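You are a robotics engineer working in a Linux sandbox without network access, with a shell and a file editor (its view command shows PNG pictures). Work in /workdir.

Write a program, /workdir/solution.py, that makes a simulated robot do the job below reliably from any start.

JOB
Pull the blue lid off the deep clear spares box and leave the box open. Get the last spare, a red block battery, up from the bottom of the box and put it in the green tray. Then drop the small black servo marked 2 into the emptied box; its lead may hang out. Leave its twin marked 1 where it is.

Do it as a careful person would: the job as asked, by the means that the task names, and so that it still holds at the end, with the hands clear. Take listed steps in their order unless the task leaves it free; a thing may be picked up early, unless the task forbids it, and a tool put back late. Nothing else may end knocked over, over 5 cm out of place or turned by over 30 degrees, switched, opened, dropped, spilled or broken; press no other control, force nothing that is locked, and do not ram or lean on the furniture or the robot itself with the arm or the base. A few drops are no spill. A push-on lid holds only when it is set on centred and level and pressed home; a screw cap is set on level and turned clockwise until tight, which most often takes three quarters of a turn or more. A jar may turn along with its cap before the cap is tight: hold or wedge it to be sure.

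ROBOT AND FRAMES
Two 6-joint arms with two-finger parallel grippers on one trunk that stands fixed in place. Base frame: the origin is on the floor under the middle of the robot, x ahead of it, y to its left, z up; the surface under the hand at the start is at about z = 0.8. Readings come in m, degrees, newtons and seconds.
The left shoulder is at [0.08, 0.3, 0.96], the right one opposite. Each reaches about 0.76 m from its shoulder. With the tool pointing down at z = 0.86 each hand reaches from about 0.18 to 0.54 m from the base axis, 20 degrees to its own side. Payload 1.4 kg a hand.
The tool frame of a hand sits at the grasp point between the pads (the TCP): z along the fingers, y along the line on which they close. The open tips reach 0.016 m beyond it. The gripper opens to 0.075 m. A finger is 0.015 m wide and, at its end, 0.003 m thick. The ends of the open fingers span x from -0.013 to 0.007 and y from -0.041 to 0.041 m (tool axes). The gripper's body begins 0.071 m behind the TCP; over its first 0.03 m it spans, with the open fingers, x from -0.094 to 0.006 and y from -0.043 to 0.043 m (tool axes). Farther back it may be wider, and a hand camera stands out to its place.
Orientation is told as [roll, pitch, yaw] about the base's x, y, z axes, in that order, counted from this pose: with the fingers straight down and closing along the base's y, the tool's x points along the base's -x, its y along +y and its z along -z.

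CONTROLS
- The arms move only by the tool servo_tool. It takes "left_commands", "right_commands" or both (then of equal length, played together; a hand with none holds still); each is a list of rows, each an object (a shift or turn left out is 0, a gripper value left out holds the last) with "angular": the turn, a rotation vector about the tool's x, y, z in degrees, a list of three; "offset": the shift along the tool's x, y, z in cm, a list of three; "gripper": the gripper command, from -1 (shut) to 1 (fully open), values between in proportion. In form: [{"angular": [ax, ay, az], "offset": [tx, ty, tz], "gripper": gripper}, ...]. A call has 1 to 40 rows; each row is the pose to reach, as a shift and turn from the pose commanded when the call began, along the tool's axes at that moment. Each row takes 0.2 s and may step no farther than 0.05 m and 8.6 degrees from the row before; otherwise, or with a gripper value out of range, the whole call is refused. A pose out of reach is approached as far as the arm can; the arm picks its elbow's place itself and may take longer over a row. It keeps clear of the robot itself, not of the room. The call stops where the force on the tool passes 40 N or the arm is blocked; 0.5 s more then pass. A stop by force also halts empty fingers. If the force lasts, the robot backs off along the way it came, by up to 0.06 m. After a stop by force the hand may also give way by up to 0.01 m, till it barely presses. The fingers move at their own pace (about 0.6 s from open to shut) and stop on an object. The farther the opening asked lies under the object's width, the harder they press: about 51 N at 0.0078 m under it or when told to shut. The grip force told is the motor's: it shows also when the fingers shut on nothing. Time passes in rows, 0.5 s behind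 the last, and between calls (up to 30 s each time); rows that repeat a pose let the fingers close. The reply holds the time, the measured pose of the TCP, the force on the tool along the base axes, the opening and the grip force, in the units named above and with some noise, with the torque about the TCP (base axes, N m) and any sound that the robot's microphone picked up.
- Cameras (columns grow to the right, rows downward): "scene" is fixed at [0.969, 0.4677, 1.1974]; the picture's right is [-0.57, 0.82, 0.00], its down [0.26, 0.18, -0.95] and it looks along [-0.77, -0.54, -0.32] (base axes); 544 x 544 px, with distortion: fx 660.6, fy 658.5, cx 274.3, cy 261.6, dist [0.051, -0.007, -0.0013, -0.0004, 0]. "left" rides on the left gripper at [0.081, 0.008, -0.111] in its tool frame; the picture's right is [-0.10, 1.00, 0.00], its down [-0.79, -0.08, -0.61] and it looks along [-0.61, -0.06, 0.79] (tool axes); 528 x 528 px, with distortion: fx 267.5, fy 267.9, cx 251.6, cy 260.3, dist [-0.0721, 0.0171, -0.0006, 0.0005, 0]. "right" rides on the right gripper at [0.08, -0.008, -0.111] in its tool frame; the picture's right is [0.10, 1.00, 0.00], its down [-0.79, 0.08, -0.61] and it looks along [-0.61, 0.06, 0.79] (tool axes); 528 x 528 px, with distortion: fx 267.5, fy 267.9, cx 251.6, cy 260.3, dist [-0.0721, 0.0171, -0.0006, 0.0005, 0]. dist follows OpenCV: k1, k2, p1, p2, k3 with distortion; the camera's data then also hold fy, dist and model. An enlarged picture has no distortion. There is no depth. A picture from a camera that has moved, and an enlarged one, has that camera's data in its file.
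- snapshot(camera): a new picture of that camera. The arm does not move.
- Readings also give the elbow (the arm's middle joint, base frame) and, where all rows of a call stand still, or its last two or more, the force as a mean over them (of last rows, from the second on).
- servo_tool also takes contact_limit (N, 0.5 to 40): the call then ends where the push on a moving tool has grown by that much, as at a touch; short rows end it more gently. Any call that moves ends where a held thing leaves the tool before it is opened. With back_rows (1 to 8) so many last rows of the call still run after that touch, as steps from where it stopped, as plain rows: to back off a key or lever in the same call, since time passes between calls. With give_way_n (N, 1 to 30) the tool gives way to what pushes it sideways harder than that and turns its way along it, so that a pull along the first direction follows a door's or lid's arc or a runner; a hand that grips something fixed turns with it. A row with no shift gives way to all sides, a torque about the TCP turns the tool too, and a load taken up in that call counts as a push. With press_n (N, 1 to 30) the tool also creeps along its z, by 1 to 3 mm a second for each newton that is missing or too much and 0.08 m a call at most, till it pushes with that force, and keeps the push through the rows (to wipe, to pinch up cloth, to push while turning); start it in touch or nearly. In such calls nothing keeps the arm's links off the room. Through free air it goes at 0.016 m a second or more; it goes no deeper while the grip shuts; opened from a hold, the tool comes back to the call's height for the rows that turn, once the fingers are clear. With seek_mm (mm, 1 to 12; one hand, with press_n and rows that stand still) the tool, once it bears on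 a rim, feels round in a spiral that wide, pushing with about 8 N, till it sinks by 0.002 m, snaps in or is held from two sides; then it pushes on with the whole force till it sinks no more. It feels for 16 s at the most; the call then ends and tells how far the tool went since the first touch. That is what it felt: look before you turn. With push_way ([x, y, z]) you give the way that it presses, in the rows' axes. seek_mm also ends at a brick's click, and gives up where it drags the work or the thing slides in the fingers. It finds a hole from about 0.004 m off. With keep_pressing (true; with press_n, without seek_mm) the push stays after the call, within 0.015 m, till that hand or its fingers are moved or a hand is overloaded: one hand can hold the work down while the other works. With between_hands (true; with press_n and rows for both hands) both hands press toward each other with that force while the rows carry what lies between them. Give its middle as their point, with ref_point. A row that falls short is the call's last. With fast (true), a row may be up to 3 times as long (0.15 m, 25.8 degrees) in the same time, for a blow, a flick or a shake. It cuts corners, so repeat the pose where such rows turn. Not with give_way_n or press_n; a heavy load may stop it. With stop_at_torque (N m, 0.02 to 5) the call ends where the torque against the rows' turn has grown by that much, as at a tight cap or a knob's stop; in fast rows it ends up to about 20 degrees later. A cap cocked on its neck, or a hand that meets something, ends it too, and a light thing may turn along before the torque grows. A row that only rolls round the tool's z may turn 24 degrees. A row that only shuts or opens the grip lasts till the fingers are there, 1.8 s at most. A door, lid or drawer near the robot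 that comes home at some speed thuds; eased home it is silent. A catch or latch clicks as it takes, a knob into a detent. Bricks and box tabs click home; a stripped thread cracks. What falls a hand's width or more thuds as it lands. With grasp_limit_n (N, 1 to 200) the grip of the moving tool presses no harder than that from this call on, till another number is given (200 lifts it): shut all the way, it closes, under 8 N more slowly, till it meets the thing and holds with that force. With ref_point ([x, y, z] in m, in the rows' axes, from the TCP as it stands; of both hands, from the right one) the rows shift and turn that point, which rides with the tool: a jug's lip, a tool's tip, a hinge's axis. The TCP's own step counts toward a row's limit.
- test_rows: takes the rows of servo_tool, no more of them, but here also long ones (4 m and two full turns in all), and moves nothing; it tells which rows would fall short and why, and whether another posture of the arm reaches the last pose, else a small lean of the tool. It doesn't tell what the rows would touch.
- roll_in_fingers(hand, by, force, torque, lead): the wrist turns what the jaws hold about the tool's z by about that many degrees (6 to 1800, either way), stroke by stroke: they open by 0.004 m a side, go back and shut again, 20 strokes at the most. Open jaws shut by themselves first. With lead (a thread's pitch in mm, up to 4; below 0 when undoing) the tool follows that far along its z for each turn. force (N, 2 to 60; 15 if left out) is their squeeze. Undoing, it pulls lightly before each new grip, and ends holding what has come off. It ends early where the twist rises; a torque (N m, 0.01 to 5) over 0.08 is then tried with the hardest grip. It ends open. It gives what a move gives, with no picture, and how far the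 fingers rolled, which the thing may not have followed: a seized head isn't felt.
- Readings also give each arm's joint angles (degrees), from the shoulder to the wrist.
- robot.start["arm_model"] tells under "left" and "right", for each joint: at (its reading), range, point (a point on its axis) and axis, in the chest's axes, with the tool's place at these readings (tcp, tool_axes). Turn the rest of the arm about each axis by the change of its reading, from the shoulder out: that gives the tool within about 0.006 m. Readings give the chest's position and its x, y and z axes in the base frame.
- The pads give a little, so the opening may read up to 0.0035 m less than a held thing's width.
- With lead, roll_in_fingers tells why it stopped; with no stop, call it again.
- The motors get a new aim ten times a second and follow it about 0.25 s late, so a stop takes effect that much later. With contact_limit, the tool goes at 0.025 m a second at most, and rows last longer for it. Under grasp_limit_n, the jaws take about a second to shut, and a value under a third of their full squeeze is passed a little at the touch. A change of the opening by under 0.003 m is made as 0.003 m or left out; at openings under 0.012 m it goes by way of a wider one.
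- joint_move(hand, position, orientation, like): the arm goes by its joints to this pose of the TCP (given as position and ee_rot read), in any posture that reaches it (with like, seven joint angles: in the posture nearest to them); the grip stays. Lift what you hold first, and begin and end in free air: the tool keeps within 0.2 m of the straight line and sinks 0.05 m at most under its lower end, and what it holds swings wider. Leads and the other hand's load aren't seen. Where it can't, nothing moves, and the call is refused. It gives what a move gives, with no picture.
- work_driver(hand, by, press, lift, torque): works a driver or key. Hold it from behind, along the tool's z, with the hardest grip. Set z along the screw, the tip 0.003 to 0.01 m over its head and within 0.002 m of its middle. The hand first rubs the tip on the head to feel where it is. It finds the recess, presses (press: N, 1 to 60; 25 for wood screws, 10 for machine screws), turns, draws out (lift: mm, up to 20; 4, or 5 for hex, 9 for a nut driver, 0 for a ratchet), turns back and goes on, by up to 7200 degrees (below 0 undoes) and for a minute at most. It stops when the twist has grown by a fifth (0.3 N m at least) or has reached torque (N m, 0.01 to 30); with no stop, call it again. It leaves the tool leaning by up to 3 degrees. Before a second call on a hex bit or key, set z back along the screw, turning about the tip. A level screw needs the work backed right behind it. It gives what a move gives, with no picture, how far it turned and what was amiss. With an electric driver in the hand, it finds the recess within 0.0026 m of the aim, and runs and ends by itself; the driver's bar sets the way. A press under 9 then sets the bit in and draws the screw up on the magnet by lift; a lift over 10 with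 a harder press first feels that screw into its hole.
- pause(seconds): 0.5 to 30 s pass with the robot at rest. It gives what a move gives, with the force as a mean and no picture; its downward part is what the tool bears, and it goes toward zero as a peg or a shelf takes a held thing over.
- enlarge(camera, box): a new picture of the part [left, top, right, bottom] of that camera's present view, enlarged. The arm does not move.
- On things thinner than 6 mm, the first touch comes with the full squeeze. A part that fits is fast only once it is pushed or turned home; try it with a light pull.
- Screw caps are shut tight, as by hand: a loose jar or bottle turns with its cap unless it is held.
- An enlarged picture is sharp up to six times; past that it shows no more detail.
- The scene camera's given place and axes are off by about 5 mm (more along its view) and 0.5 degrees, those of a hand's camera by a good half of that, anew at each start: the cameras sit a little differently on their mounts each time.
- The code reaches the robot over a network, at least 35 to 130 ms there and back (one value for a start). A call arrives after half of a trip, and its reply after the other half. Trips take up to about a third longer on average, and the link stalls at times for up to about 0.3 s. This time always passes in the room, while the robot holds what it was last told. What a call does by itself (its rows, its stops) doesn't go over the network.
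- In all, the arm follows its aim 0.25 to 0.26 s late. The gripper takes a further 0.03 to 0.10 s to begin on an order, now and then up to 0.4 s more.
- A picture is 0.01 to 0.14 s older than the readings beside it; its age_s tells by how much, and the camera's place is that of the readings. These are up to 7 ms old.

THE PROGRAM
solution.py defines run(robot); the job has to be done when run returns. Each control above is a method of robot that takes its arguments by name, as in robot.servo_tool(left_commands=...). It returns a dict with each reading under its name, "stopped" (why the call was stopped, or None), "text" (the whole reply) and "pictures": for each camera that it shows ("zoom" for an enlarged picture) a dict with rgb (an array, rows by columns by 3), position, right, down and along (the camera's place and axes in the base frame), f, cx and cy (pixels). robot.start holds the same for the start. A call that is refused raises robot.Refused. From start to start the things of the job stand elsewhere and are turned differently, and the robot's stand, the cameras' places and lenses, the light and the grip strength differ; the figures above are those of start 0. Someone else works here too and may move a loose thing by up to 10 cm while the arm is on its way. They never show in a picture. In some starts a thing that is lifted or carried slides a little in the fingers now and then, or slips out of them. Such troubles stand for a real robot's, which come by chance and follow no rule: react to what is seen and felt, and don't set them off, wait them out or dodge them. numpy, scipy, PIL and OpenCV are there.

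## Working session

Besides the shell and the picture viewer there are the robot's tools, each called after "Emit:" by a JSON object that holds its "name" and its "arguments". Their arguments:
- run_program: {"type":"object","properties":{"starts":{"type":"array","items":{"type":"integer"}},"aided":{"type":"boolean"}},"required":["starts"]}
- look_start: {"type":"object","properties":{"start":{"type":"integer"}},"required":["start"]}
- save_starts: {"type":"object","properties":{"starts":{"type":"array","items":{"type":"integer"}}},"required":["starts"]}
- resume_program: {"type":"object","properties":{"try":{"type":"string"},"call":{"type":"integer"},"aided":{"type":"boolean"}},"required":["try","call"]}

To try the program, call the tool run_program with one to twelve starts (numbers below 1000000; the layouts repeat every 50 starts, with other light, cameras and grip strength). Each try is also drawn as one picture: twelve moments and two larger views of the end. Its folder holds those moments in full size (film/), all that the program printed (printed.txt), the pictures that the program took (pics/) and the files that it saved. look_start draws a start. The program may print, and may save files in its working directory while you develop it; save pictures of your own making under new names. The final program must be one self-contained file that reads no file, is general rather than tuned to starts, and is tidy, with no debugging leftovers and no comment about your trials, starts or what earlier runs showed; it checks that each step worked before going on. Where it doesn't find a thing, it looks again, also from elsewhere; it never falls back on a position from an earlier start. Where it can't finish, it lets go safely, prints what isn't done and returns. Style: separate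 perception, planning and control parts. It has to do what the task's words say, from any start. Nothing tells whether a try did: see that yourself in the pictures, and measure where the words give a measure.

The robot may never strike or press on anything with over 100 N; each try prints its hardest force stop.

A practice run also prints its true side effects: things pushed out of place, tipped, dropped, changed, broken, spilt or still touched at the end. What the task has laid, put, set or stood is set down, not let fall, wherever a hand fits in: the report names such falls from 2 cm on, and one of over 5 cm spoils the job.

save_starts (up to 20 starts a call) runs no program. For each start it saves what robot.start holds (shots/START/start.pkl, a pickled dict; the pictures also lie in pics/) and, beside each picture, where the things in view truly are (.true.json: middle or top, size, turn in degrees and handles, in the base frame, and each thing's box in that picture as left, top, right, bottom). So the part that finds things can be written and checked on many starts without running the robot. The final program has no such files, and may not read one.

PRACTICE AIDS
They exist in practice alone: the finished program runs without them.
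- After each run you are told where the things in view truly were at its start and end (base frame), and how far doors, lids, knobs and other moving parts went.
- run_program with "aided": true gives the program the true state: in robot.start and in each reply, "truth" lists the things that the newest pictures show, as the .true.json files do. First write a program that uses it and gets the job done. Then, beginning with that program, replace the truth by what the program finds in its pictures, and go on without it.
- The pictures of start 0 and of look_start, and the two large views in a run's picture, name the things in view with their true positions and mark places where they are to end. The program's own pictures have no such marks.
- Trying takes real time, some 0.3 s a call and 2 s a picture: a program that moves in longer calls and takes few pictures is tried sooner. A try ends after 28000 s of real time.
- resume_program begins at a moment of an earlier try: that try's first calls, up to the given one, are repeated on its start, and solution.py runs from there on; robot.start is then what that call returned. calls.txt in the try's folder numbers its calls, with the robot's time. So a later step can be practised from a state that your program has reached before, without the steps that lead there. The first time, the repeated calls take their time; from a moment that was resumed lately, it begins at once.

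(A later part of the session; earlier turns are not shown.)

```bash
cd /workdir && ls && cat build.sh && wc -l src/*.py && cat src/3_planning.py
```

```text
__pycache__
build.sh
dev
pics
runs
shots
solution.py
src
start0
tmp
#!/bin/bash
# build.sh dev [job file] | final
cd /workdir
if [ "$1" = final ]; then cat src/1_*.py src/2_*.py src/3_*.py src/4_*.py src/5_*.py | grep -v '# DEV' > solution.py
else cat src/1_*.py dev/devtools.py src/2_*.py src/3_*.py src/4_*.py ${2:-src/5_job.py} > solution.py; fi
python3 -m py_compile solution.py && wc -l solution.py
  308 src/1_geometry.py
  710 src/2_perception.py
  352 src/3_planning.py
  252 src/4_control.py
  403 src/5_job.py
 2025 total


# ======================================================================================
# Planning
# ======================================================================================

PINCH_OPENING = 0.03
HOLD_TILT, HOLD_HEIGHT = -36, 0.0185  # the holding hand leans in under the end of the lid
HOLD_READY, HOLD_HOME = 0.1, 0.061  # its distance from the box's middle, before and in the hold
RELAY_COST = 20  # of a grasp after which the thing has to be set down and taken anew


class Setback(Exception):
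    """A step has not gone as planned; it may be tried again after a new look."""


@dataclass
class Grasp:
    """How a hand takes a thing."""

    hand: str
    pose: tuple  # in the thing's own frame
    opening: float  # on the way in and out
    widths: tuple  # the least and the most that the shut fingers should read


@dataclass
class Load:
    """A thing in a hand."""

    name: str
    body: Body  # as it was before it was taken
    grasp: Grasp

    def skin(self):
        """Its edges in tool axes."""
        return (self.body.shape.skin() - self.grasp.pose[0]) @ self.grasp.pose[1]

    def held_at(self, pose):
        axes = pose[1] @ self.grasp.pose[1].T
        return Body(self.body.shape, [*pose[0] - axes @ self.grasp.pose[0],
                                      *Rotation.from_matrix(axes).as_euler("ZYX", degrees=True)])


def pick(poses, index):
    return poses[0][index], poses[1][index]


def cheapest(costs, what):
    if not np.isfinite(costs).any():
        raise Setback(f"found no way to {what}")
    return int(np.argmin(costs))


def shortfall(room, least, ample):
    """A cost that rises from 0 at ample room to 1 at the least, and is infinite below that."""
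    return np.where(room < least, np.inf, np.clip((ample - room) / (ample - least), 0, None) ** 2)


def clearance(points, obstacles):
    """The least distance of each set of points from any of the obstacles."""
    return np.min([obstacle.distance(points).min(axis=-1) for obstacle in obstacles + [ROBOT_BAR]], axis=0)


def room_within(vessel, points):
    """How far each set of points keeps inside the walls of a vessel or above its rim."""
    own, shape = vessel.to_own(points), vessel.shape
    return np.maximum(-shape.beside(own) - shape.wall, own[..., 2] - shape.height).min(axis=-1)


def headroom(points):
    return points[..., 2].min(axis=-1) - TABLE


def lifted_over(poses, points, level):
    """The poses, each raised as far as it takes to keep some tool points above a level."""
    sunk = np.maximum(level - carried(poses, points)[..., 2].min(axis=-1), 0)
    return shifted(poses, sunk[..., None] * UP)


def descent(poses, points):
    """What some tool points pass through on their way straight down to the poses."""
    return np.concatenate([carried(poses, points) + z * UP for z in (0, 0.012, 0.025, 0.04)], axis=-2)


class Planner:
    """Chooses poses and ways from what the world holds."""

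    def __init__(self, world):
        self.world, self.kinematics = world, world.kinematics
        self.pinched, self.cautions = [], cycle((2, 5, 10))

    def strain(self, hand, poses):
        """The cost of coming near the joint limits, in truth or by the readings."""
        arm, belief = self.kinematics[hand], self.world.belief
        joints, (low, high) = arm.solve(poses), arm.limits.T.copy()
        low[2] = arm.straight_elbow + 6
        room = np.min([np.minimum(at - low, high - at) for at in (joints, joints - belief[hand])], axis=0)
        doubt = np.minimum(1.5 * belief.spread(hand), 8) * [1, 1, 0, 1, 1, 1]
        return shortfall(room - doubt, 3, 30).sum(axis=-1)

    def strain_from_above(self, hand, poses, height, weight=1.0):
        return self.strain(hand, poses) + weight * self.strain(hand, shifted(poses, height * UP))

    def reach_cost(self, hand, spots, tilt=25):
        """The strain of working at some spots, with the fingers leaning away from the shoulder."""
        axes = attitude(bearing(spots - self.kinematics[hand].base), tilt)
        return self.strain(hand, (spots + 0.02 * UP, axes))

    def parking(self, hand):
        side = self.kinematics[hand].side
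        return np.array([0.33, 0.42 * side, TABLE + 0.17]), attitude(20 * side, 10)

    def route(self, hand, start, goal, shell):
        """Joint angles from one posture to another, raised at the shoulder to clear everything."""
        arm, obstacles = self.kinematics[hand], self.world.bodies()
        steps = int(np.ceil(max(np.abs(goal - start).max() / 3, 8)))
        share = np.linspace(0, 1, steps + 1)
        direct = start + share[:, None] * (goal - start)
        arch = np.sin(np.pi * share)[:, None] ** 0.5 * [0, 1, 0, 0, 0, 0]
        for lift in range(0, 42, 2):
            points = carried(arm.forward(direct - lift * arch), shell)
            room = np.minimum(clearance(points, obstacles), headroom(points) - Clutter.HEIGHT)
            wanted = np.minimum(room[0] + 0.1 * share, room[-1] + 0.1 * (1 - share)) - 0.002
            if np.all(room >= np.minimum(wanted, 0.025)):
                return (direct - lift * arch)[1:]
        raise Setback(f"found no free way for the {hand} arm")

    def viewpoint(self, hand, target, distance, swing=0, slant=25):
        """A pose that shows a target clear of the fingers.

        If it can, the camera looks at that slant from straight down, and swung by so much
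        from the arm's own direction.
        """
        toward = bearing(target - self.kinematics[hand].base)
        turned, tilt, reach = combinations(np.arange(-60, 61, 10), np.arange(-15, 51, 5), (1, 1.2, 1.5, 1.9))
        axes = attitude(toward + turned, tilt)
        sight = turn("y", -13) @ UP * (distance * reach)[:, None]
        poses = target - rotate(axes, sight + self.world.seats[hand][0]), axes
        points = carried(poses, hand_points(hand, FULL_OPENING))
        room = np.minimum(clearance(points, self.world.bodies()), headroom(points) - 0.02)
        costs = (self.strain(hand, poses) + shortfall(room, 0.03, 0.05) + 3 * (reach - 1)
                 + ((turned - swing) / 40) ** 2 + ((tilt + 13 - slant) / 25) ** 2)
        return pick(poses, cheapest(costs, f"look with the {hand} hand"))

    @staticmethod
    def hold(lid, end, distance, height=HOLD_HEIGHT):
        """The pose of the hand that takes the box by one end, low down where it is narrow."""
        position = lid.to_base([end * distance, 0, 0]) * [1, 1, 0] + (TABLE + height) * UP
        return position, attitude(bearing(end * lid.axes[:, 0]), HOLD_TILT)

    @staticmethod
    def release(hold):
        """The way out of the hold: swinging upright about their tips, the fingers ease the box out."""
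        outward = -hold[1][:, 2] * [1, 1, 0]
        swing, back, up = [np.interp(np.arange(1, 23), (0, 12, 22), values)
                           for values in ((0, 24, 24), (0, 0.008, 0.05), (0, 0, 0.004))]
        tips = carried(hold, FINGERTIP[None]) + back[:, None] * outward / norm(outward) + up[:, None] * UP
        axes = hold[1] @ turn("y", -swing)
        return tips - axes @ FINGERTIP, axes

    @staticmethod
    def pinch(hand, spot, heading, tilt):
        """The grasp whose fingers stand on the lid, astride its rim at a spot."""
        axes = attitude(heading, tilt)
        depth = -(finger_points(0) @ axes.T)[:, 2].min()
        return Grasp(hand, (np.array([*spot, LID_RECESS + depth]), axes), PINCH_OPENING, (0.007, 0.016))

    def pinch_cost(self, grasp, obstacles):
        pose = self.world.body("lid").pose_to_base(grasp.pose)
        points = carried(pose, hand_points(grasp.hand, grasp.opening))
        room = min(clearance(points, obstacles), headroom(points))
        return self.strain_from_above(grasp.hand, pose, 0.03) + shortfall(room, 0.002, 0.02)

    def hold_cost(self, hand, end, obstacles):
        lid = self.world.body("lid")
        if end * lid.axes[1, 0] * self.kinematics[hand].side < -0.3:
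            return np.inf  # the arms would cross
        hold, ready = self.hold(lid, end, HOLD_HOME), self.hold(lid, end, HOLD_READY)
        room = clearance(carried(ready, hand_points(hand, FULL_OPENING)), obstacles)
        return self.strain(hand, hold) + self.strain(hand, ready) + shortfall(room, 0.003, 0.02)

    def lid_pull(self):
        """Which hand holds which end of the shut box, and how the other one pinches the lid."""
        obstacles, options, costs = self.world.bodies("lid", "box", "battery"), [], []
        for holder, end, side, tilt in product(HANDS, (-1, 1), (-1, 1), (44, 48, 52, 56)):
            pinch = self.pinch(OTHER[holder], (end * 0.005, side * LID_RIM[1]), 90 - 90 * end, tilt)
            options.append((holder, end, pinch))
            costs.append(self.hold_cost(holder, end, obstacles) + self.pinch_cost(pinch, obstacles)
                         + ((tilt - 48) / 12) ** 2)
        return options[cheapest(costs, "hold the box and pinch its lid")]

    def loose_lid_pinch(self):
        """The pinch that lifts a loose lid; by preference at a part of the rim not tried before."""
        obstacles, grasps, costs = self.world.bodies("lid"), [], []
        sides = [((x, y), 0) for x in (-0.035, 0, 0.035) for y in (-LID_RIM[1], LID_RIM[1])]
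        ends = [((x, 0), 90) for x in (-LID_RIM[0], LID_RIM[0])]
        for hand, (spot, along), way, tilt in product(HANDS, sides + ends, (0, 180), range(-12, 61, 12)):
            repeats = sum(norm(spot - tried) < 0.04 for tried in self.pinched)
            grasps.append(self.pinch(hand, spot, along + way, tilt))
            costs.append(self.pinch_cost(grasps[-1], obstacles) + ((tilt - 40) / 40) ** 2
                         + 8 * abs(spot[0]) + 0.8 * repeats)
        note(f"loose pinch costs {np.sort(costs)[:4]} {grasps[np.argmin(costs)].hand} {grasps[np.argmin(costs)].pose[0]}")  # DEV
        grasp = grasps[cheapest(costs, "pinch the loose lid")]
        self.pinched.append(grasp.pose[0][:2])
        return grasp

    def table_rest(self, load, other_hand, spot_cost):
        """The pose that sets a load on bare table, on this side of the other hand."""
        body, hand, pose = load.body, load.grasp.hand, load.grasp.pose
        clutter, obstacles = Clutter(self.world), self.world.bodies(load.name)
        x, y, swing = combinations(np.arange(0.25, 0.62, 0.02), np.arange(-0.54, 0.55, 0.02),
                                   np.arange(-180, 180, 30))
        keep = ((clutter.beside(np.c_[x, y]) > max(body.shape.half[1], 0.03))
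                & (self.kinematics[hand].side * (y - other_hand[1]) > 0.25))
        if not keep.any():
            raise Setback(f"found no bare table for the {load.name}")
        spots, axes = np.c_[x, y, 0 * x + TABLE][keep], turn("z", body.yaw + swing[keep])
        poses = spots + axes @ pose[0], axes @ pose[1]
        edge = carried((spots, axes), body.shape.skin())
        hand_room = clearance(carried(poses, hand_points(hand, load.grasp.opening)), obstacles + [clutter])
        costs = (self.strain(hand, poses) + shortfall(clutter.beside(edge).min(axis=1), 0.004, 0.03)
                 + 2 * shortfall(clearance(edge, obstacles), 0.015, 0.07) + shortfall(hand_room, 0.005, 0.03)
                 + spot_cost(spots) + (swing[keep] / 120) ** 2)
        note(f"table rest {spots[np.argmin(costs)]}")  # DEV
        return pick(poses, cheapest(costs, f"set the {load.name} down"))

    def lid_rest(self, load, other_hand):
        """Where the lid will not hinder the work with the servo."""
        servo = self.world.whereabouts("servo")
        on_the_way = (servo + self.world.body("box").position) / 2

        def spot_cost(spots):
            hindrance = sum(shortfall(norm(spots - spot), 0.1, 0.25) for spot in (servo, on_the_way))
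            return 1.5 * norm(spots - load.body.position) + 3 * hindrance

        return self.table_rest(load, other_hand, spot_cost)

    def relay_rest(self, load, other_hand):
        """Where the other hand can take a load over."""
        return self.table_rest(load, other_hand, partial(self.reach_cost, OTHER[load.grasp.hand]))

    def tray_rests(self, grasp):
        """Poses that stand a grasped thing in the middle of the tray, and their costs."""
        hand, pose, axes = grasp.hand, grasp.pose, turn("z", np.arange(0, 360, 10))
        poses = self.world.body("tray").to_base([0, 0, TRAY.floor]) + axes @ pose[0], axes @ pose[1]
        points = carried(poses, hand_points(hand, grasp.opening))
        room = np.minimum(clearance(points, self.world.bodies("battery")) + 0.002,
                          headroom(carried(poses, camera_points(hand))) - Clutter.HEIGHT)
        return poses, self.strain_from_above(hand, poses, 0.04) + shortfall(room, 0, 0.012)

    def tray_rest(self, load):
        poses, costs = self.tray_rests(load.grasp)
        return pick(poses, cheapest(costs, "reach into the tray"))

    def battery_grasps(self, hand, quarter, margin):
        """The best grasps from one side of the battery, with their costs.

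        Close to a wall, the fingers may stand off centre and lean away from it.
        """
        battery, box = self.world.body("battery"), self.world.body("box")
        half, heading = battery.shape.half, turn("z", battery.yaw + 90 * quarter)
        width = 2 * half[1 - quarter % 2]
        opening, tips = width + margin, finger_points(width + margin)
        along, aside, depth, tilt, lean = combinations((-0.4, 0, 0.4), (-1, 0, 1), (0.012, 0.018),
                                                       np.arange(0, 56, 5), (-14, 0, 14))
        axes = heading @ turn("x", lean) @ attitude(0, tilt)
        pads = battery.to_base(np.c_[along * half[0], 0 * along, battery.shape.height - depth])
        pads += np.outer(aside * (margin / 2 - 0.003), heading[:, 1])
        poses = lifted_over((pads - axes @ PAD, axes), tips, battery.position[2] + 0.003)
        costs = (self.strain_from_above(hand, poses, 0.07) + 4 * along ** 2 + 0.8 * aside ** 2
                 + (lean / 12) ** 2 + (tilt / 70) ** 2 + (width / 0.04) ** 4
                 + 100 * (0.02 - margin) + 40 * (0.018 - depth))
        poses, costs = pick(poses, np.isfinite(costs)), costs[np.isfinite(costs)]
        room = clearance(descent(poses, hand_points(hand, opening)), self.world.bodies("battery"))
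        if box.beside(battery.middle) < 0:
            room = np.minimum(room, room_within(box, descent(poses, tips)))
        costs += 4 * shortfall(room, -0.007, 0.008)
        for best in np.argsort(costs)[:6]:
            pose = battery.pose_to_own(pick(poses, best))
            yield Grasp(hand, pose, opening, (width - 0.007, width + 0.005)), costs[best]

    def battery_grasp(self):
        """The grasp that gets the battery from where it is and, if it can, also suits the tray."""
        grasps, costs = [], []
        for hand, quarter, margin in product(HANDS, range(4), (0.02, 0.01)):
            for grasp, cost in self.battery_grasps(hand, quarter, margin):
                grasps.append(grasp)
                costs.append(cost + min(self.tray_rests(grasp)[1].min(), RELAY_COST))
        if costs: note(f"battery costs {np.sort(costs)[:3]} {grasps[np.argmin(costs)].pose[0]} z {grasps[np.argmin(costs)].pose[1][:, 2]}")  # DEV
        return grasps[cheapest(costs, "take the battery")]

    def poses_across(self, hand, servo, spot, opening):
        """Poses whose fingers close across the servo's case at a spot, and what their flaws cost.

        At full stretch the camera comes down to the table, and the fingertips stay high or fall short.
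        """
        swing, tilt, roll, short = combinations(range(-40, 41, 4), range(63), range(-90, 91, 4), (0, 0.006))
        heading = bearing(servo.position - self.kinematics[hand].base) + swing
        axes, top = attitude(heading, tilt, roll), servo.position[2] + servo.shape.height
        skew = wrap(bearing(axes[:, :, 1]) - servo.yaw - 90, 180 if servo.shape is SERVO else 90)
        tips = servo.to_base([spot, 0, 0]) - short[:, None] * turn("z", heading)[:, :, 0]
        keep = (np.abs(skew) < 20) & (np.abs(axes[:, 2, 1]) < 0.3)
        poses = pick((tips - axes @ FINGERTIP, axes), keep)
        poses = lifted_over(poses, finger_points(opening), max(servo.position[2] + 0.001, top - 0.014))
        poses = lifted_over(poses, camera_points(hand), TABLE - 0.001)
        bite = top - carried(poses, FINGERTIP + np.outer((-1, 1), [0, 0.014, 0]))[..., 2].max(axis=1)
        flaws = (skew / 15) ** 2 + (tilt / 60) ** 2 + 250 * short
        return poses, flaws[keep] + 2 * shortfall(bite, -0.001, 0.009)

    def servo_grasp(self):
        """The grasp across the servo's case; it is narrow where the fingers can keep beside the shaft.

        Further tries go to greater lengths to keep the hand off other things.
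        """
        servo, obstacles, clutter = self.world.body("servo"), self.world.bodies("servo"), Clutter(self.world)
        caution, grasps, costs = next(self.cautions), [], []
        for hand, narrow in product(HANDS, (True, False) if servo.shape is SERVO else (False,)):
            spot, opening = (-0.004, 0.038) if narrow else (0, 0.048)
            (poses, cost), tips = self.poses_across(hand, servo, spot, opening), finger_points(opening)
            cost += self.strain_from_above(hand, poses, 0.03, 0.5)
            keep = np.isfinite(cost) & ((poses[1][:, :, 1] @ servo.axes[:, 1] > 0) | (not narrow))
            if not keep.any():
                continue
            poses, cost = pick(poses, keep), cost[keep]
            rest = carried(poses, hand_points(hand, opening)[len(tips):])
            cost += (caution * shortfall(clearance(rest, obstacles + [clutter]), -0.003, 0.015)
                     + 0.3 * shortfall(headroom(rest), -0.002, 0.01)
                     + shortfall(clearance(carried(poses, tips), obstacles), -0.004, 0.008))
            to_box = self.reach_cost(hand, self.world.body("box").position, 50)
            pose = servo.pose_to_own(pick(poses, np.argmin(cost)))
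            grasps.append(Grasp(hand, pose, opening, (0.008, 0.035)))
            costs.append(cost.min() + 100 * opening + RELAY_COST * np.isinf(to_box))
            note(f"servo grasp {hand} {opening} cost {costs[-1]:.2f} q {self.kinematics[hand].solve(pick(poses, np.argmin(cost))).round(0)} tip {(pose[0] + pose[1] @ FINGERTIP).round(4)} closing {pose[1][:, 1].round(2)}")  # DEV
        return grasps[cheapest(costs, "take the servo")]

    def box_drop(self, load):
        """The pose that holds a load just over the floor of the box."""
        box, hand, opening, skin = self.world.body("box"), load.grasp.hand, load.grasp.opening, load.skin()
        along, across, fall, heading, tilt = combinations(
            np.arange(-0.03, 0.031, 0.015), (-0.008, 0, 0.008), (0.006, 0.016),
            np.arange(-90, 91, 15), np.arange(0, 56, 5))
        shell, tips = np.vstack([hand_points(hand, opening), skin]), np.vstack([finger_points(opening), skin])
        spots, axes = box.to_base(np.c_[along, across, 0 * along]), attitude(heading, tilt)
        poses = lifted_over((spots - axes @ skin.mean(axis=0), axes), shell, TABLE + BOX.floor + fall)
        walls = Body(replace(BOX, floor=-1.0), box.place)
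        room = np.minimum(clearance(descent(poses, shell), self.world.bodies("box") + [walls]),
                          room_within(box, descent(poses, tips)))
        costs = (self.strain_from_above(hand, poses, 0.05) + 3 * shortfall(room, -0.002, 0.012)
                 + (along / 0.05) ** 2 + 30 * fall)
        best = np.argmin(costs); note(f"box drop cost {costs[best]:.2f} along {along[best]:.3f} {across[best]:.3f} fall {fall[best]} heading {heading[best]} tilt {tilt[best]} room {room[best]:.4f}")  # DEV
        return pick(poses, cheapest(costs, "reach into the box"))
```

```bash
cd /workdir && cat src/5_job.py
```

```text
# ======================================================================================
# Looking around
# ======================================================================================

OUTLOOKS = [(1.0, 0, 25), (1.15, -30, 35), (1.4, 30, 15)]  # distance factor, swing and slant
SEARCH_SPOTS = [("left", 0.65, 0.08), ("left", 0.42, 0.15), ("right", 0.42, -0.15),
                ("left", 0.45, 0.38), ("right", 0.45, -0.38), ("right", 0.62, -0.15)]


class Eyes:
    """Takes the hand cameras to where they show a thing, and keeps the world up to date."""

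    def __init__(self, link, world, planner, hands):
        self.link, self.world, self.planner, self.hands = link, world, planner, hands

    def view(self, hand, picture):
        return self.world.hand_view(picture, hand, self.hands[hand].read_joints())

    def look(self, hand):
        self.world.wide_views.append(self.view(hand, self.link.snapshot(hand)))
        return self.world.wide_views[-1]

    def sight(self, hand, name):
        """Looks for a thing from where the hand is; a small one is looked at enlarged."""
        view = self.look(hand)
        if name not in World.CLUES:
            return self.world.sight(view, name)
        for box in self.world.close_ups(view, name):
            close_up = self.view(hand, self.link.enlarge(hand, box))
            outcome = self.world.sight(close_up, name)
            if name == "servo":
                self.world.sight(close_up, "twin")
            if outcome != MISSED:
                return outcome
        return MISSED

    def confirm(self, hand, name):
        """The thing as seen from where the hand is; it must still be in its place."""
        if self.sight(hand, name) != STEADY:
            raise Setback(f"the {name} is no longer where it was")
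        return self.world.body(name)

    def aim(self, hand, target, distance, swing=0, slant=25):
        self.hands.make_way_for(hand)
        self.hands.travel(hand, self.planner.viewpoint(hand, target, distance, swing, slant))

    def revisit(self, hand, name, distance):
        """Looks where a thing should be, from other sides too, until a look bears its place out."""
        for farther, swing, slant in OUTLOOKS:
            spot = self.world.whereabouts(name)
            if spot is None:
                break
            self.aim(hand, spot, distance * farther, swing, slant)
            if self.sight(hand, name) == STEADY:
                return True
        return False

    def find(self, hand, name, distance=0.25):
        """A thing as borne out by a hand's camera; if need be, both hands search the table."""
        if self.revisit(hand, name, distance):
            return self.world.body(name)
        for searcher, x, y in SEARCH_SPOTS:
            self.aim(searcher, np.array([x, y, TABLE]), 0.33, slant=30)
            if self.sight(searcher, name) != MISSED and self.revisit(hand, name, distance):
                return self.world.body(name)
        raise Setback(f"the {name} is not to be seen")

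    def take_in_start(self):
        pictures = self.link.readings["pictures"]
        self.world.wide_views += [self.view(hand, pictures[hand]) for hand in HANDS]
        for view in self.world.wide_views + [self.world.scene_view(pictures["scene"])]:
            self.world.glimpse(view, "lid")
            self.world.glimpse(view, "tray")


# ======================================================================================
# The job
# ======================================================================================

TRIES = 8


class Job:
    def __init__(self, robot):
        self.link = Link(robot)
        self.world = World(robot.start, {hand: Kinematics(robot.start, hand) for hand in HANDS})
        self.planner = Planner(self.world)
        self.hands = Hands(self.link, self.world, self.planner)
        self.eyes = Eyes(self.link, self.world, self.planner, self.hands)
        self.hidden_from_above, self.box_home = set(), None
        self.troubles = (Setback, robot.Refused, np.linalg.LinAlgError, cv2.error)

    def persist(self, step):
        """Repeats a step until it has seen its own success; tells whether it has."""
        for _ in range(TRIES):
            try:
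                step()
                return True
            except self.troubles as trouble:
                print(f"Setback: {trouble}.")
                note(f"SETBACK {trouble}")  # DEV
            with suppress(*self.troubles):
                self.hands.recover()
        return False

    def find_things(self):
        self.eyes.take_in_start()
        return self.persist(self.survey)

    def survey(self):
        """Finds the things of the job, and with them how far the arms' readings are off."""
        self.world.start_over()
        for hand in HANDS:
            self.hands.rise_to(hand, 0.16)
        self.eyes.aim("left", np.array([0.45, 0.35, TABLE]), 0.33)
        self.world.glimpse(self.eyes.look("left"), "tray")
        self.eyes.find("left", "tray")
        self.eyes.find("left", "servo")
        self.eyes.aim("left", self.eyes.find("left", "lid", 0.3).middle, 0.25, -30, 50)
        self.eyes.sight("left", "lid")

    def approach(self, name, grasp, offset, back=0.0):
        """Hovers over a thing, looks at it once more, and gives the pose that grasps it.

        A thing that does not show from there is looked for afresh; if it was only hidden
        behind the fingers, the earlier looks have to do.
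        """
        before = self.world.body(name)
        hover = before.pose_to_base(grasp.pose)
        self.hands.travel(grasp.hand, shifted(hover, offset - back * hover[1][:, 2]), grasp.opening)
        if self.eyes.sight(grasp.hand, name) == MISSED and name not in self.hidden_from_above:
            self.hidden_from_above.add(name)
            raise Setback(f"the {name} does not show under the hand")
        after = self.world.body(name)
        if after.shape != before.shape or norm(after.middle - before.middle) > 0.015 \
                or norm(rotation_vector(before.axes.T @ after.axes)) > 10:
            raise Setback(f"the {name} is no longer where it was")
        return after.pose_to_base(grasp.pose)

    def deliver(self, hand, vessel, plan, up, press):
        """Carries the load over a vessel, looks that it is still there, lowers the load and lets go."""
        self.hands.make_way_for(hand)
        self.hands.travel(hand, shifted(self.plan_or_relay(hand, vessel, plan), up * UP))
        if self.eyes.sight(hand, vessel) != STEADY:
            self.eyes.find(hand, vessel)
            self.hands.travel(hand, shifted(self.plan_or_relay(hand, vessel, plan), up * UP))
        self.hands.lower(hand, self.plan_or_relay(hand, vessel, plan), press)
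        self.eyes.look(hand)  # DEV
        self.hands.let_go(hand)

    def plan_or_relay(self, hand, vessel, plan):
        """The pose in a vessel; if that is out of reach, the load is left on the table for a better grasp."""
        try:
            return plan(self.hands.loads[hand])
        except Setback:
            self.hands.set_on_table(hand, self.planner.relay_rest)
            self.eyes.find(OTHER[hand], vessel)
            raise

    # The lid

    def open_box(self):
        """A lid that has fallen is laid flat on the table, if it can be; it must not stay over the box."""
        return (self.persist(self.pull_lid)
                and (self.persist(self.put_lid_aside) or not self.lid_is_in_the_way())
                and self.persist(partial(self.eyes.find, "right", "box")))

    def lid_is_in_the_way(self):
        if "lid" not in self.world.known:
            return bool(self.hands.holder_of("lid"))
        return self.world.body("box").beside(self.world.body("lid").to_base(LID.face())).min() < -0.012

    def put_lid_aside(self):
        if not self.hands.holder_of("lid"):
            if self.lid_is_aside():
                return
            self.lift_loose_lid()
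        self.hands.make_way_for(self.hands.holder_of("lid"))
        self.lay_lid(self.hands.holder_of("lid"))
        if not self.lid_is_aside():
            raise Setback("the lid does not lie flat on the table")

    def lid_is_aside(self):
        """Looks whether the lid lies flat on the table, on none of the other things."""
        hand = "left" if self.world.whereabouts("lid")[1] > 0 else "right"
        face = self.eyes.find(hand, "lid").to_base(LID.face())
        self.world.sight(self.world.wide_views[-1], "tray")
        return (face[:, 2].max() < TABLE + LID.height + 0.01
                and all(body.beside(face).min() > 0 for body in self.world.bodies("lid")))

    def pull_lid(self):
        """One hand holds the box while the other pulls the lid off and lays it down."""
        if "lid" in self.world.handled:
            return
        lid = self.eyes.find("right", "lid")
        holder, end, pinch = self.planner.lid_pull()
        note(f"pull plan {holder, end, pinch.hand}")  # DEV
        self.hands.make_way_for(holder)
        self.hands.travel(holder, self.planner.hold(lid, end, HOLD_READY + 0.01, 0.13))
        lid = self.eyes.confirm(holder, "lid")
        self.box_home = lid.position if self.box_home is None else self.box_home
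        self.hands[holder].settle(self.planner.hold(lid, end, HOLD_READY, 0.03))
        try:
            self.hold_box(holder, end)
            self.slide_box_home(holder)
            self.pinch_lid(pinch, 0.007)
            self.pop_lid(holder, pinch)
            self.lay_lid(pinch.hand)
        finally:
            with suppress(Setback):
                self.hands.rise_to(pinch.hand, CLEAR_HEIGHT)
            self.leave_box(holder)

    def hold_box(self, hand, end):
        """Slides the open fingers along the sides of the box, which they only just span, and shuts them."""
        arm = self.hands[hand]
        for distances in ((0.088, 0.08), (0.074, 0.068, 0.063, HOLD_HOME - 0.004)):
            lid = self.eyes.confirm(hand, "lid")
            for distance in distances:
                arm.line(self.planner.hold(lid, end, distance), 0.003)
            self.world.touched("lid")
        along, across, _ = self.eyes.confirm(hand, "lid").to_own(arm.pose()[0])
        note(f"hold {end * along:.4f} {across:.4f}")  # DEV
        if end * along > HOLD_HOME + 0.0018 or abs(across) > 0.0011:
            raise Setback("the fingers have not got round the box")
        self.hands.shut_on("lid", Grasp(hand, arm.pose(), FULL_OPENING, (0.06, FULL_OPENING)))
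        arm.relax()
        self.world.touched("lid")

    def slide_box_home(self, hand):
        """Takes back what earlier tries have shifted the box by, and notes where it stands."""
        arm, shift = self.hands[hand], self.box_home - self.eyes.confirm(hand, "lid").position
        note(f"box drift {shift}")  # DEV
        if 0.018 < norm(shift) < 0.055:
            arm.line(shifted(arm.pose(), shift * [1, 1, 0]), 0.003)
            arm.relax()
            self.world.expect("lid", LID_SHUT, self.world.body("lid").place + [*shift, 0, 0, 0])
            self.eyes.confirm(hand, "lid")
        self.world.expect("box", BOX_STANDING, self.world.body("lid").place)

    def pinch_lid(self, pinch, press):
        arm, normal = self.hands[pinch.hand], self.world.body("lid").axes[:, 2]
        pose = self.approach("lid", pinch, 0.02 * normal, 0.035)
        arm.settle(shifted(pose, 0.013 * normal))
        arm.line(shifted(pose, -press * normal), 0.003)
        self.hands.shut_on("lid", pinch)

    def pop_lid(self, holder, pinch):
        """Holds the box down and pulls the lid off; failing that, sets everything back and lets go."""
        arm, start = self.hands[pinch.hand], self.hands[pinch.hand].pose()
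        try:
            self.hands[holder].nudge(-0.01 * UP, 3)
            self.tug(arm, self.hands[holder])
        except Setback:
            if self.link.has_heard("pop"):
                self.world.handled.add("lid")
            self.world.touched("lid")
            arm.line(start, 0.004)
            arm.grip(pinch.opening)
            raise
        self.hands.take_up("lid", pinch, pinch.pose)
        arm.nudge(0.02 * UP, 5)
        self.hands.check_load(pinch.hand)

    def tug(self, puller, holder):
        """Pulls upward, harder step by step, until the lid gives."""
        free = puller.pose()[0][2] + 0.025
        for _ in range(22):
            puller.nudge(0.004 * UP)
            if self.link.has_heard("pop"):
                return
            if puller.read("opening") < EMPTY or holder.read("opening") < 0.06:
                break
            if puller.pose()[0][2] > free:
                return
        raise Setback("the lid has not come off")

    def lift_loose_lid(self):
        pinch = self.planner.loose_lid_pinch()
        self.hands.make_way_for(pinch.hand)
        self.pinch_lid(pinch, 0.002)
        self.hands.take_up("lid", pinch, pinch.pose)
        self.hands.rise_to(pinch.hand, self.hands[pinch.hand].pose()[0][2] - TABLE + 0.05)

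    def lay_lid(self, hand):
        self.world.expect("lid", LID_LYING, self.hands.set_on_table(hand, self.planner.lid_rest).place)

    def leave_box(self, hand):
        """Draws the open fingers off the box, and feels whether it has stuck between them."""
        arm = self.hands[hand]
        arm.relax()
        hold = arm.pose()
        for last_try in (False, False, True):
            arm.grip(FULL_OPENING)
            arm.follow(arm.reach(self.planner.release(hold)))
            if arm.grip(0.064) < 0.068 or last_try:
                break
            arm.line(hold, 0.004)
        self.hands.rise_to(hand, CLEAR_HEIGHT)
        self.world.touched("box" if "box" in self.world.known else "lid")

    # The battery

    def move_battery(self):
        """A battery that has only fallen into the tray is taken up again and set down, if it can be."""
        self.world.hints.setdefault("battery", self.world.body("box").middle)
        return self.persist(self.set_battery_in_tray) or self.battery_is_in_tray()

    def set_battery_in_tray(self):
        if not self.hands.holder_of("battery"):
            self.take_battery()
        hand = self.hands.holder_of("battery")
        self.deliver(hand, "tray", self.planner.tray_rest, 0.05, 0.005)
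        self.eyes.find(hand, "battery")
        self.eyes.find(hand, "tray")
        if not self.battery_is_in_tray():
            raise Setback("the battery has not stayed in the tray")

    def battery_is_in_tray(self):
        return ("battery" in self.world.known
                and self.world.body("tray").beside(self.world.body("battery").middle) < -TRAY.wall)

    def take_battery(self):
        self.eyes.find("right", "battery", 0.22)
        self.eyes.find(self.planner.battery_grasp().hand, "battery", 0.22)
        self.world.sight(self.world.wide_views[-1], "box")
        grasp = self.planner.battery_grasp()
        note(f"battery grasp {grasp.hand} {grasp.opening}")  # DEV
        self.hands.make_way_for(grasp.hand)
        pose = self.approach("battery", grasp, 0.055 * UP)
        self.hands[grasp.hand].settle(shifted(pose, 0.04 * UP))
        self.hands[grasp.hand].descend(pose)
        self.hands.shut_on("battery", grasp)
        self.hands.take_up("battery", grasp)
        self.hands.rise_to(grasp.hand, CLEAR_HEIGHT)

    # The servo

    def move_servo(self):
        return self.persist(self.drop_servo_in_box)

    def drop_servo_in_box(self):
        if not self.hands.holder_of("servo"):
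            if "servo" in self.world.handled and self.servo_is_in_box():
                return
            self.take_servo()
        self.deliver(self.hands.holder_of("servo"), "box", self.planner.box_drop, 0.09, 0)
        if not self.servo_is_in_box():
            raise Setback("the servo has not stayed in the box")

    def servo_is_in_box(self):
        """Looks straight down into the box for the servo's case, and failing that, for the servo anywhere."""
        self.eyes.aim("right", self.world.body("box").middle, 0.22, slant=0)
        view = self.eyes.look("right")
        if self.world.sight(view, "box") == MISSED:
            self.eyes.find("right", "box")
        spots = [spot for _, spot in case_patches(view.aim(self.world.belief))]
        note(f"cases {np.array(spots)}")  # DEV
        box = self.world.body("box")
        if any(box.beside(spot) < 0 for spot in spots):
            return True
        return box.beside(self.eyes.find("left", "servo").middle) < 0

    def take_servo(self):
        self.eyes.find("left", "box")
        self.eyes.find("left", "servo", 0.22)
        grasp = self.planner.servo_grasp()
        self.hands.make_way_for(grasp.hand)
        pose = self.approach("servo", grasp, 0.045 * UP, 0.015)
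        self.hands[grasp.hand].settle(shifted(pose, 0.016 * UP))
        self.hands[grasp.hand].descend(shifted(pose, -0.001 * UP))
        self.hands.shut_on("servo", grasp)
        self.hands.take_up("servo", grasp)
        self.hands.rise_to(grasp.hand, CLEAR_HEIGHT)
        self.eyes.look(grasp.hand)  # DEV

    # The end

    def withdraw(self):
        """Puts back whatever is still held, and takes both hands clear."""
        for hand, load in list(self.hands.loads.items()):
            pose = load.body.pose_to_base(load.grasp.pose)
            self.hands.make_way_for(hand)
            self.hands.travel(hand, shifted(pose, 0.06 * UP))
            self.hands.lower(hand, pose, 0)
            self.hands.let_go(hand)
        for hand in HANDS:
            self.hands.park(hand)


def run(robot):
    robot = Recorder(robot)  # DEV
    job = Job(robot)
    steps = [(job.find_things, "finding the things"),
             (job.open_box, "opening the box"),
             (job.move_battery, "putting the battery in the tray"),
             (job.move_servo, "putting servo 2 in the box")]
    while steps and steps[0][0]():
        steps.pop(0)
    job.persist(job.withdraw)
    print("Not done: " + ", ".join(what for _, what in steps) + "." if steps else "The job is done.")
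```

```bash
cd /workdir && cat dev/t30.py; cat dev/t31.py; ls runs/047_start2022/pics | head -80; grep -n -i "label\|SETBACK\|score" runs/047_start2022/log.txt | head -40
```

```text
code=open('/workdir/dev/t27.py').read().split("if __name__")[0]; exec(code)
for s,d in ((4,0),(2,0),(2,0.005),(2,0.01),(2,0.015),(2,0.02),(19,0),(0,0)):
    S,T,W=setup(s); P=Planner(W); W.belief.mean[W.belief.index['servo'][:2]]+=d*np.array([0.95,0.4]); servo=W.body('servo'); print(s,d)
    for k in range(3):
        t0=time.process_time()
        try: g=P.servo_grasp()
        except Setback as e: print('  ',e); break
        pose=servo.pose_to_base(g.pose); cam=carried(pose,camera_points(g.hand)); closing=pose[1][:,1]
        tips=carried(pose,np.array([[0.007,-0.014,0.016],[0.007,0.014,0.016]]))[:,2]-TABLE
        print('  ',g.hand,g.opening,'tilt %.0f'%np.degrees(np.arccos(-pose[1][2,2])),W.kinematics[g.hand].solve(pose).round(0),'low %.4f'%(cam[:,2].min()-TABLE),'true %.3f'%min(b.distance(cam).min() for b in W.true_bodies+[W.body('tray')]),f'skew {wrap(bearing(closing)-servo.yaw-90,180):.0f} slope {np.degrees(np.arcsin(closing[2])):.0f} tips {tips.round(4)} x {(g.pose[0]+g.pose[1]@FINGERTIP)[0]:.4f} {time.process_time()-t0:.1f}s')
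# readings round each attempt to shut the fingers on the servo, from the raw replies
exec(open('/workdir/dev/lib.py').read())
for run in sys.argv[1:]:
    R=[]
    with open(f'/workdir/runs/{run}/replies.pkl','rb') as f:
        while True:
            try: R.append(pickle.load(f))
            except EOFError: break
    M=[r for n,a,r in R if n=='servo_tool']
    for i in range(2,len(M)):
        a,b=M[i-1],M[i]
        if 0.035<a['left_opening']<0.05 and b['left_opening']<0.034 and a['left_position'][0]>0.6 and a['left_position'][2]<0.86:
            ax=Rotation.from_euler('xyz',a['left_ee_rot'],degrees=True).as_matrix()@FINGERS_DOWN
            print(run,'t %.0f'%b['time'],'op',b['left_opening'],'read tilt %.0f slope %.0f'%(np.degrees(np.arccos(-ax[2,2])),np.degrees(np.arcsin(ax[2,1]))),'F',a['left_force'],'T',a['left_wrist_torque'],'moved',(np.array(b['left_position'])-a['left_position']).round(4))
000_left.json
000_left.png
000_right.json
000_right.png
000_scene.json
000_scene.png
007_left.json
007_left.png
009_left.json
009_left.png
012_left.json
012_left.png
014_left.json
014_left.png
015_zoom.json
015_zoom.png
016_zoom.json
016_zoom.png
019_left.json
019_left.png
020_zoom.json
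020_zoom.png
022_left.json
022_left.png
025_left.json
025_left.png
027_left.json
027_left.png
033_right.json
033_right.png
037_right.json
037_right.png
039_right.json
039_right.png
043_right.json
043_right.png
049_right.json
049_right.png
052_right.json
052_right.png
056_left.json
056_left.png
098_left.json
098_left.png
102_right.json
102_right.png
104_right.json
104_right.png
106_zoom.json
106_zoom.png
108_right.json
108_right.png
109_zoom.json
109_zoom.png
112_right.json
112_right.png
113_zoom.json
113_zoom.png
115_right.json
115_right.png
116_zoom.json
116_zoom.png
126_right.json
126_right.png
130_right.json
130_right.png
136_right.json
136_right.png
137_zoom.json
137_zoom.png
139_right.json
139_right.png
140_zoom.json
140_zoom.png
142_right.json
142_right.png
146_left.json
146_left.png
148_left.json
148_left.png
23:label [355. 264.] 0.18 -0.09
24:label [355. 264.] 0.18 -0.09
26:label [271. 277.] 0.58 0.94
27:label [354. 376.] 0.94 0.62
29:label [271. 277.] 0.58 0.94
30:label [354. 376.] 0.94 0.62
35:label [251. 326.] 0.56 0.93
36:label [358. 416.] 0.94 0.63
37:label [265. 297.] 0.48 0.40
39:label [251. 326.] 0.56 0.93
40:label [358. 416.] 0.94 0.63
123:box score 0.74
139:box score 0.67
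178:box score 0.73
183:label [232. 321.] 0.54 0.92
184:label [339. 413.] 0.96 0.67
186:label [232. 321.] 0.54 0.92
187:label [339. 413.] 0.96 0.67
194:label [279. 317.] 0.27 0.34
195:label [418. 350.] 0.92 0.71
196:label [279. 317.] 0.27 0.34
197:label [418. 350.] 0.92 0.71
200:label [ 85. 234.] 0.23 0.24
201:label [263. 276.] 0.94 0.70
202:label [ 85. 234.] 0.23 0.24
203:label [263. 276.] 0.94 0.70
205:SETBACK the servo does not show under the hand
209:box score 0.81
214:label [242. 313.] 0.55 0.92
215:label [347. 404.] 0.96 0.64
217:label [242. 313.] 0.55 0.92
218:label [347. 404.] 0.96 0.64
225:label [276. 320.] 0.42 0.76
226:label [407. 366.] 0.92 0.67
228:label [276. 320.] 0.42 0.76
229:label [407. 366.] 0.92 0.67
243:box score 0.65
255:box score 0.57
```

```bash
cd /workdir && cat src/4_control.py
```

```text
# ======================================================================================
# Control
# ======================================================================================

DEAD_BAND = np.array([0.22, 0.8, 0.45, 0.35, 0.35, 0.38])  # how far each joint trails its aim
EMPTY = 0.004  # fingers that shut farther than this hold nothing
CLEAR_HEIGHT = 0.11  # over the table, from which a hand may set out in any direction


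class Link:
    """The robot, with the readings of its latest reply and the pose that each hand was told last."""

    def __init__(self, robot):
        self.robot, self.readings, self.sounds = robot, robot.start, []
        self.aims = {hand: self.read_pose(hand) for hand in HANDS}

    def read(self, hand, name):
        return self.readings[f"{hand}_{name}"]

    def read_pose(self, hand):
        axes = Rotation.from_euler("xyz", self.read(hand, "ee_rot"), degrees=True).as_matrix()
        return np.array(self.read(hand, "position")), axes @ FINGERS_DOWN

    def play(self, hand, rows, opening):
        """Sends poses in one call; it is a setback if the call ends early."""
        position, axes = self.aims[hand]
        grip = {} if opening is None else {"gripper": float(np.clip(2 * opening / FULL_OPENING - 1, -1, 1))}
        commands = [{"offset": (100 * (row[0] - position) @ axes).tolist(),
                     "angular": rotation_vector(axes.T @ row[1]).tolist(), **grip} for row in rows]
        self.readings = self.robot.servo_tool(**{hand + "_commands": commands})
        self.aims[hand] = rows[-1]
        lines = self.readings["text"].splitlines()
        self.sounds += [line for line in lines if "heard" in line]
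        trouble = self.readings["stopped"] or next((line for line in lines if "out of reach" in line), None)
        if trouble:
            note(f"{self.readings['time']} TROUBLE {trouble}")  # DEV
            self.anchor()
            raise Setback(trouble)

    def anchor(self):
        """Tells both hands to stay where they are, so that their aims are known again."""
        for hand in HANDS:
            self.aims[hand] = self.read_pose(hand)
            with suppress(self.robot.Refused):
                self.readings = self.robot.joint_move(
                    hand=hand, position=self.read(hand, "position"), orientation=self.read(hand, "ee_rot"),
                    like=self.read(hand, "joint angles"))

    def has_heard(self, sound):
        return any(sound in line for line in self.sounds)

    def snapshot(self, camera):
        return self.robot.snapshot(camera=camera)["pictures"][camera]

    def enlarge(self, camera, box):
        return self.robot.enlarge(camera=camera, box=[int(side) for side in box])["pictures"]["zoom"]


class Arm:
    """Moves one hand to true poses, making up for reading errors and joint friction."""

    def __init__(self, link, world, hand):
        self.link, self.world, self.hand = link, world, hand
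        self.kinematics = world.kinematics[hand]
        self.bands = np.array([DEAD_BAND, DEAD_BAND])  # for rising and for falling angles

    @property
    def aim(self):
        return self.link.aims[self.hand]

    def read(self, name):
        return self.link.read(self.hand, name)

    def read_joints(self):
        joints = np.array(self.read("joint angles"))[JOINTS]
        return self.kinematics.fit(joints, self.link.read_pose(self.hand))

    def joints(self):
        return self.read_joints() + self.world.offsets(self.hand)

    def pose(self):
        return self.kinematics.forward(self.joints())

    def reach(self, poses):
        """True joint angles for poses, with the elbow bent enough in truth and by its reading."""
        return self.kinematics.reach(poses, max(16 + self.world.offsets(self.hand)[2], 10))

    def command(self, poses, opening=None):
        """Plays poses as the robot reads them, in as many rows and calls as that takes."""
        rows, last = [], self.aim
        for pose in zip(*poses):
            size = max(norm(pose[0] - last[0]) / 0.04, norm(rotation_vector(last[1].T @ pose[1])) / 7)
            rows += zip(*straight_path(last, pose, int(size) + 1))
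            last = pose
        while rows:
            turns = rotation_vector(self.aim[1].T @ np.array([pose[1] for pose in rows[:40]]))
            count = max(1, int(np.cumprod(norm(turns) < 90).sum()))
            self.link.play(self.hand, rows[:count], opening)
            note(self.status(), 2)  # DEV
            rows = rows[count:]

    def status(self):  # DEV
        p, R = self.pose()  # DEV
        heard = [l for l in self.link.readings['text'].split('\n') if 'heard' in l]  # DEV
        return f"{self.link.readings['time']:.1f} {self.hand[0]} {p.round(4)} F={self.read('force')} op={self.read('opening')} gf={self.read('gripper_force')} q={self.read_joints().round(0)} {self.link.readings['stopped'] or ''} {heard or ''}"  # DEV
        # DEV
    def follow(self, path, opening=None):
        """Goes through true joint angles, each aim leading by its joint's dead band."""
        reached, way, aims = self.joints(), np.zeros(6), []
        for joints in path:
            moves = np.abs(joints - reached) > 0.04
            way, reached = np.where(moves, np.sign(joints - reached), way), np.where(moves, joints, reached)
            aims.append(joints - self.world.offsets(self.hand) + way * np.where(way > 0, *self.bands))
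        aims = np.array(aims + aims[-1:])
        self.command(self.kinematics.forward(aims), opening)
        stretched = aims[-1, 2] < self.kinematics.straight_elbow + 30
        if not stretched and norm(self.pose()[0] - self.kinematics.forward(path[-1])[0]) < 0.005:
            lag = np.clip((aims[-1] - self.read_joints()) * way, 0, 2 * DEAD_BAND)
            self.bands += 0.3 * (lag - self.bands) * [way > 0, way < 0]

    def line(self, pose, step=0.02):
        start = self.pose()
        size = max(norm(pose[0] - start[0]), norm(rotation_vector(start[1].T @ pose[1])) / 250)
        self.follow(self.reach(straight_path(start, pose, int(size / step) + 1)))

    def settle(self, pose):
        """Goes to a pose in free air, and corrects the remaining miss."""
        for _ in range(3):
            self.line(pose)
            if norm(self.pose()[0] - pose[0]) < 0.0012:
                break

    def descend(self, pose):
        """Comes down to a pose, and aims a little lower while friction leaves the hand above it."""
        self.line(pose, 0.003)
        if norm(self.pose()[0] - pose[0]) > 0.015:
            raise Setback(f"something is in the way of the {self.hand} hand")
        for _ in range(2):
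            above = self.pose()[0][2] - pose[0][2]
            if above > 0.001:
                self.nudge(-min(above, 0.005) * UP)

    def nudge(self, shift, rows=2):
        """Shifts the aim, wherever the hand has got to; what holds the hand back is pushed on."""
        self.command(straight_path(self.aim, shifted(self.aim, shift), rows))

    def grip(self, opening):
        """Moves the fingers and gives their opening; the arm may spring off its aim meanwhile."""
        for _ in range(2):
            with suppress(Setback):
                self.command(straight_path(self.aim, self.aim, 6), opening)
                break
        return self.read("opening")

    def relax(self):
        """Stops pushing: aims at where the hand has got to."""
        self.follow([self.joints()])


class Hands:
    """Both arms and what they carry."""

    def __init__(self, link, world, planner):
        self.world, self.planner = world, planner
        self.arms = {hand: Arm(link, world, hand) for hand in HANDS}
        self.loads, self.parked = {}, set()

    def __getitem__(self, hand):
        return self.arms[hand]

    def holder_of(self, name):
        return next((hand for hand, load in self.loads.items() if load.name == name), None)

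    def travel(self, hand, pose, opening=FULL_OPENING):
        """Goes to a pose clear of everything; an empty hand sets its opening on the way."""
        arm, load = self[hand], self.loads.get(hand)
        if load:
            shell, opening = np.vstack([hand_points(hand, arm.read("opening")), load.skin()]), None
        else:
            shell = hand_points(hand, max(opening, arm.read("opening")))
        self.parked.discard(hand)
        arm.follow(self.planner.route(hand, arm.joints(), arm.reach(pose), shell), opening)
        self.check_load(hand)

    def park(self, hand):
        if hand not in self.parked:
            self.travel(hand, self.planner.parking(hand))
            self.parked.add(hand)

    def make_way_for(self, hand):
        self.park(OTHER[hand])

    def rise_to(self, hand, height):
        """Takes a hand straight up until it is so high over the table."""
        pose = self[hand].pose()
        if pose[0][2] < TABLE + height:
            self[hand].line(shifted(pose, (TABLE + height - pose[0][2]) * UP), 0.008)
        self.check_load(hand)

    def shut_on(self, name, grasp):
        width = self[grasp.hand].grip(0)
        if not grasp.widths[0] < width < grasp.widths[1]:
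            self[grasp.hand].grip(grasp.opening)
            self.world.touched(name)
            raise Setback(f"the fingers have missed the {name}")

    def take_up(self, name, grasp, pose=None):
        """Counts a thing as part of the hand that has shut on it, at a pose in the thing's frame."""
        body = self.world.body(name)
        pose = pose or body.pose_to_own(self[grasp.hand].pose())
        self.loads[grasp.hand] = Load(name, body, replace(grasp, pose=pose))
        self.world.lose(name, body.middle)

    def check_load(self, hand):
        if hand in self.loads and self[hand].read("opening") < EMPTY:
            load = self.loads.pop(hand)
            self.world.lose(load.name, load.held_at(self[hand].pose()).middle)
            raise Setback(f"the {load.name} has slipped out of the {hand} hand")

    def lower(self, hand, pose, press):
        """Brings the load straight down to a pose, and aims so far beyond it."""
        arm = self[hand]
        arm.line(shifted(pose, 0.012 * UP), 0.006)
        self.check_load(hand)
        arm.line(shifted(pose, -press * UP), 0.003)
        self.check_load(hand)

    def let_go(self, hand):
        """Opens the fingers and withdraws upward; gives the load as it should have been left."""
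        load = self.loads.pop(hand)
        body = load.held_at(self[hand].pose())
        self.world.lose(load.name, body.middle)
        self[hand].relax()
        self[hand].grip(load.grasp.opening)
        self.rise_to(hand, CLEAR_HEIGHT)
        return body

    def set_on_table(self, hand, plan):
        rest = plan(self.loads[hand], self[OTHER[hand]].pose()[0])
        self.travel(hand, shifted(rest, 0.03 * UP))
        self.lower(hand, rest, 0.005)
        return self.let_go(hand)

    def recover(self):
        """Brings both hands up into free air after a setback, with their loads held fast."""
        for hand in HANDS:
            if hand in self.loads:
                self[hand].grip(0)
            with suppress(Setback):
                self.rise_to(hand, CLEAR_HEIGHT)
```

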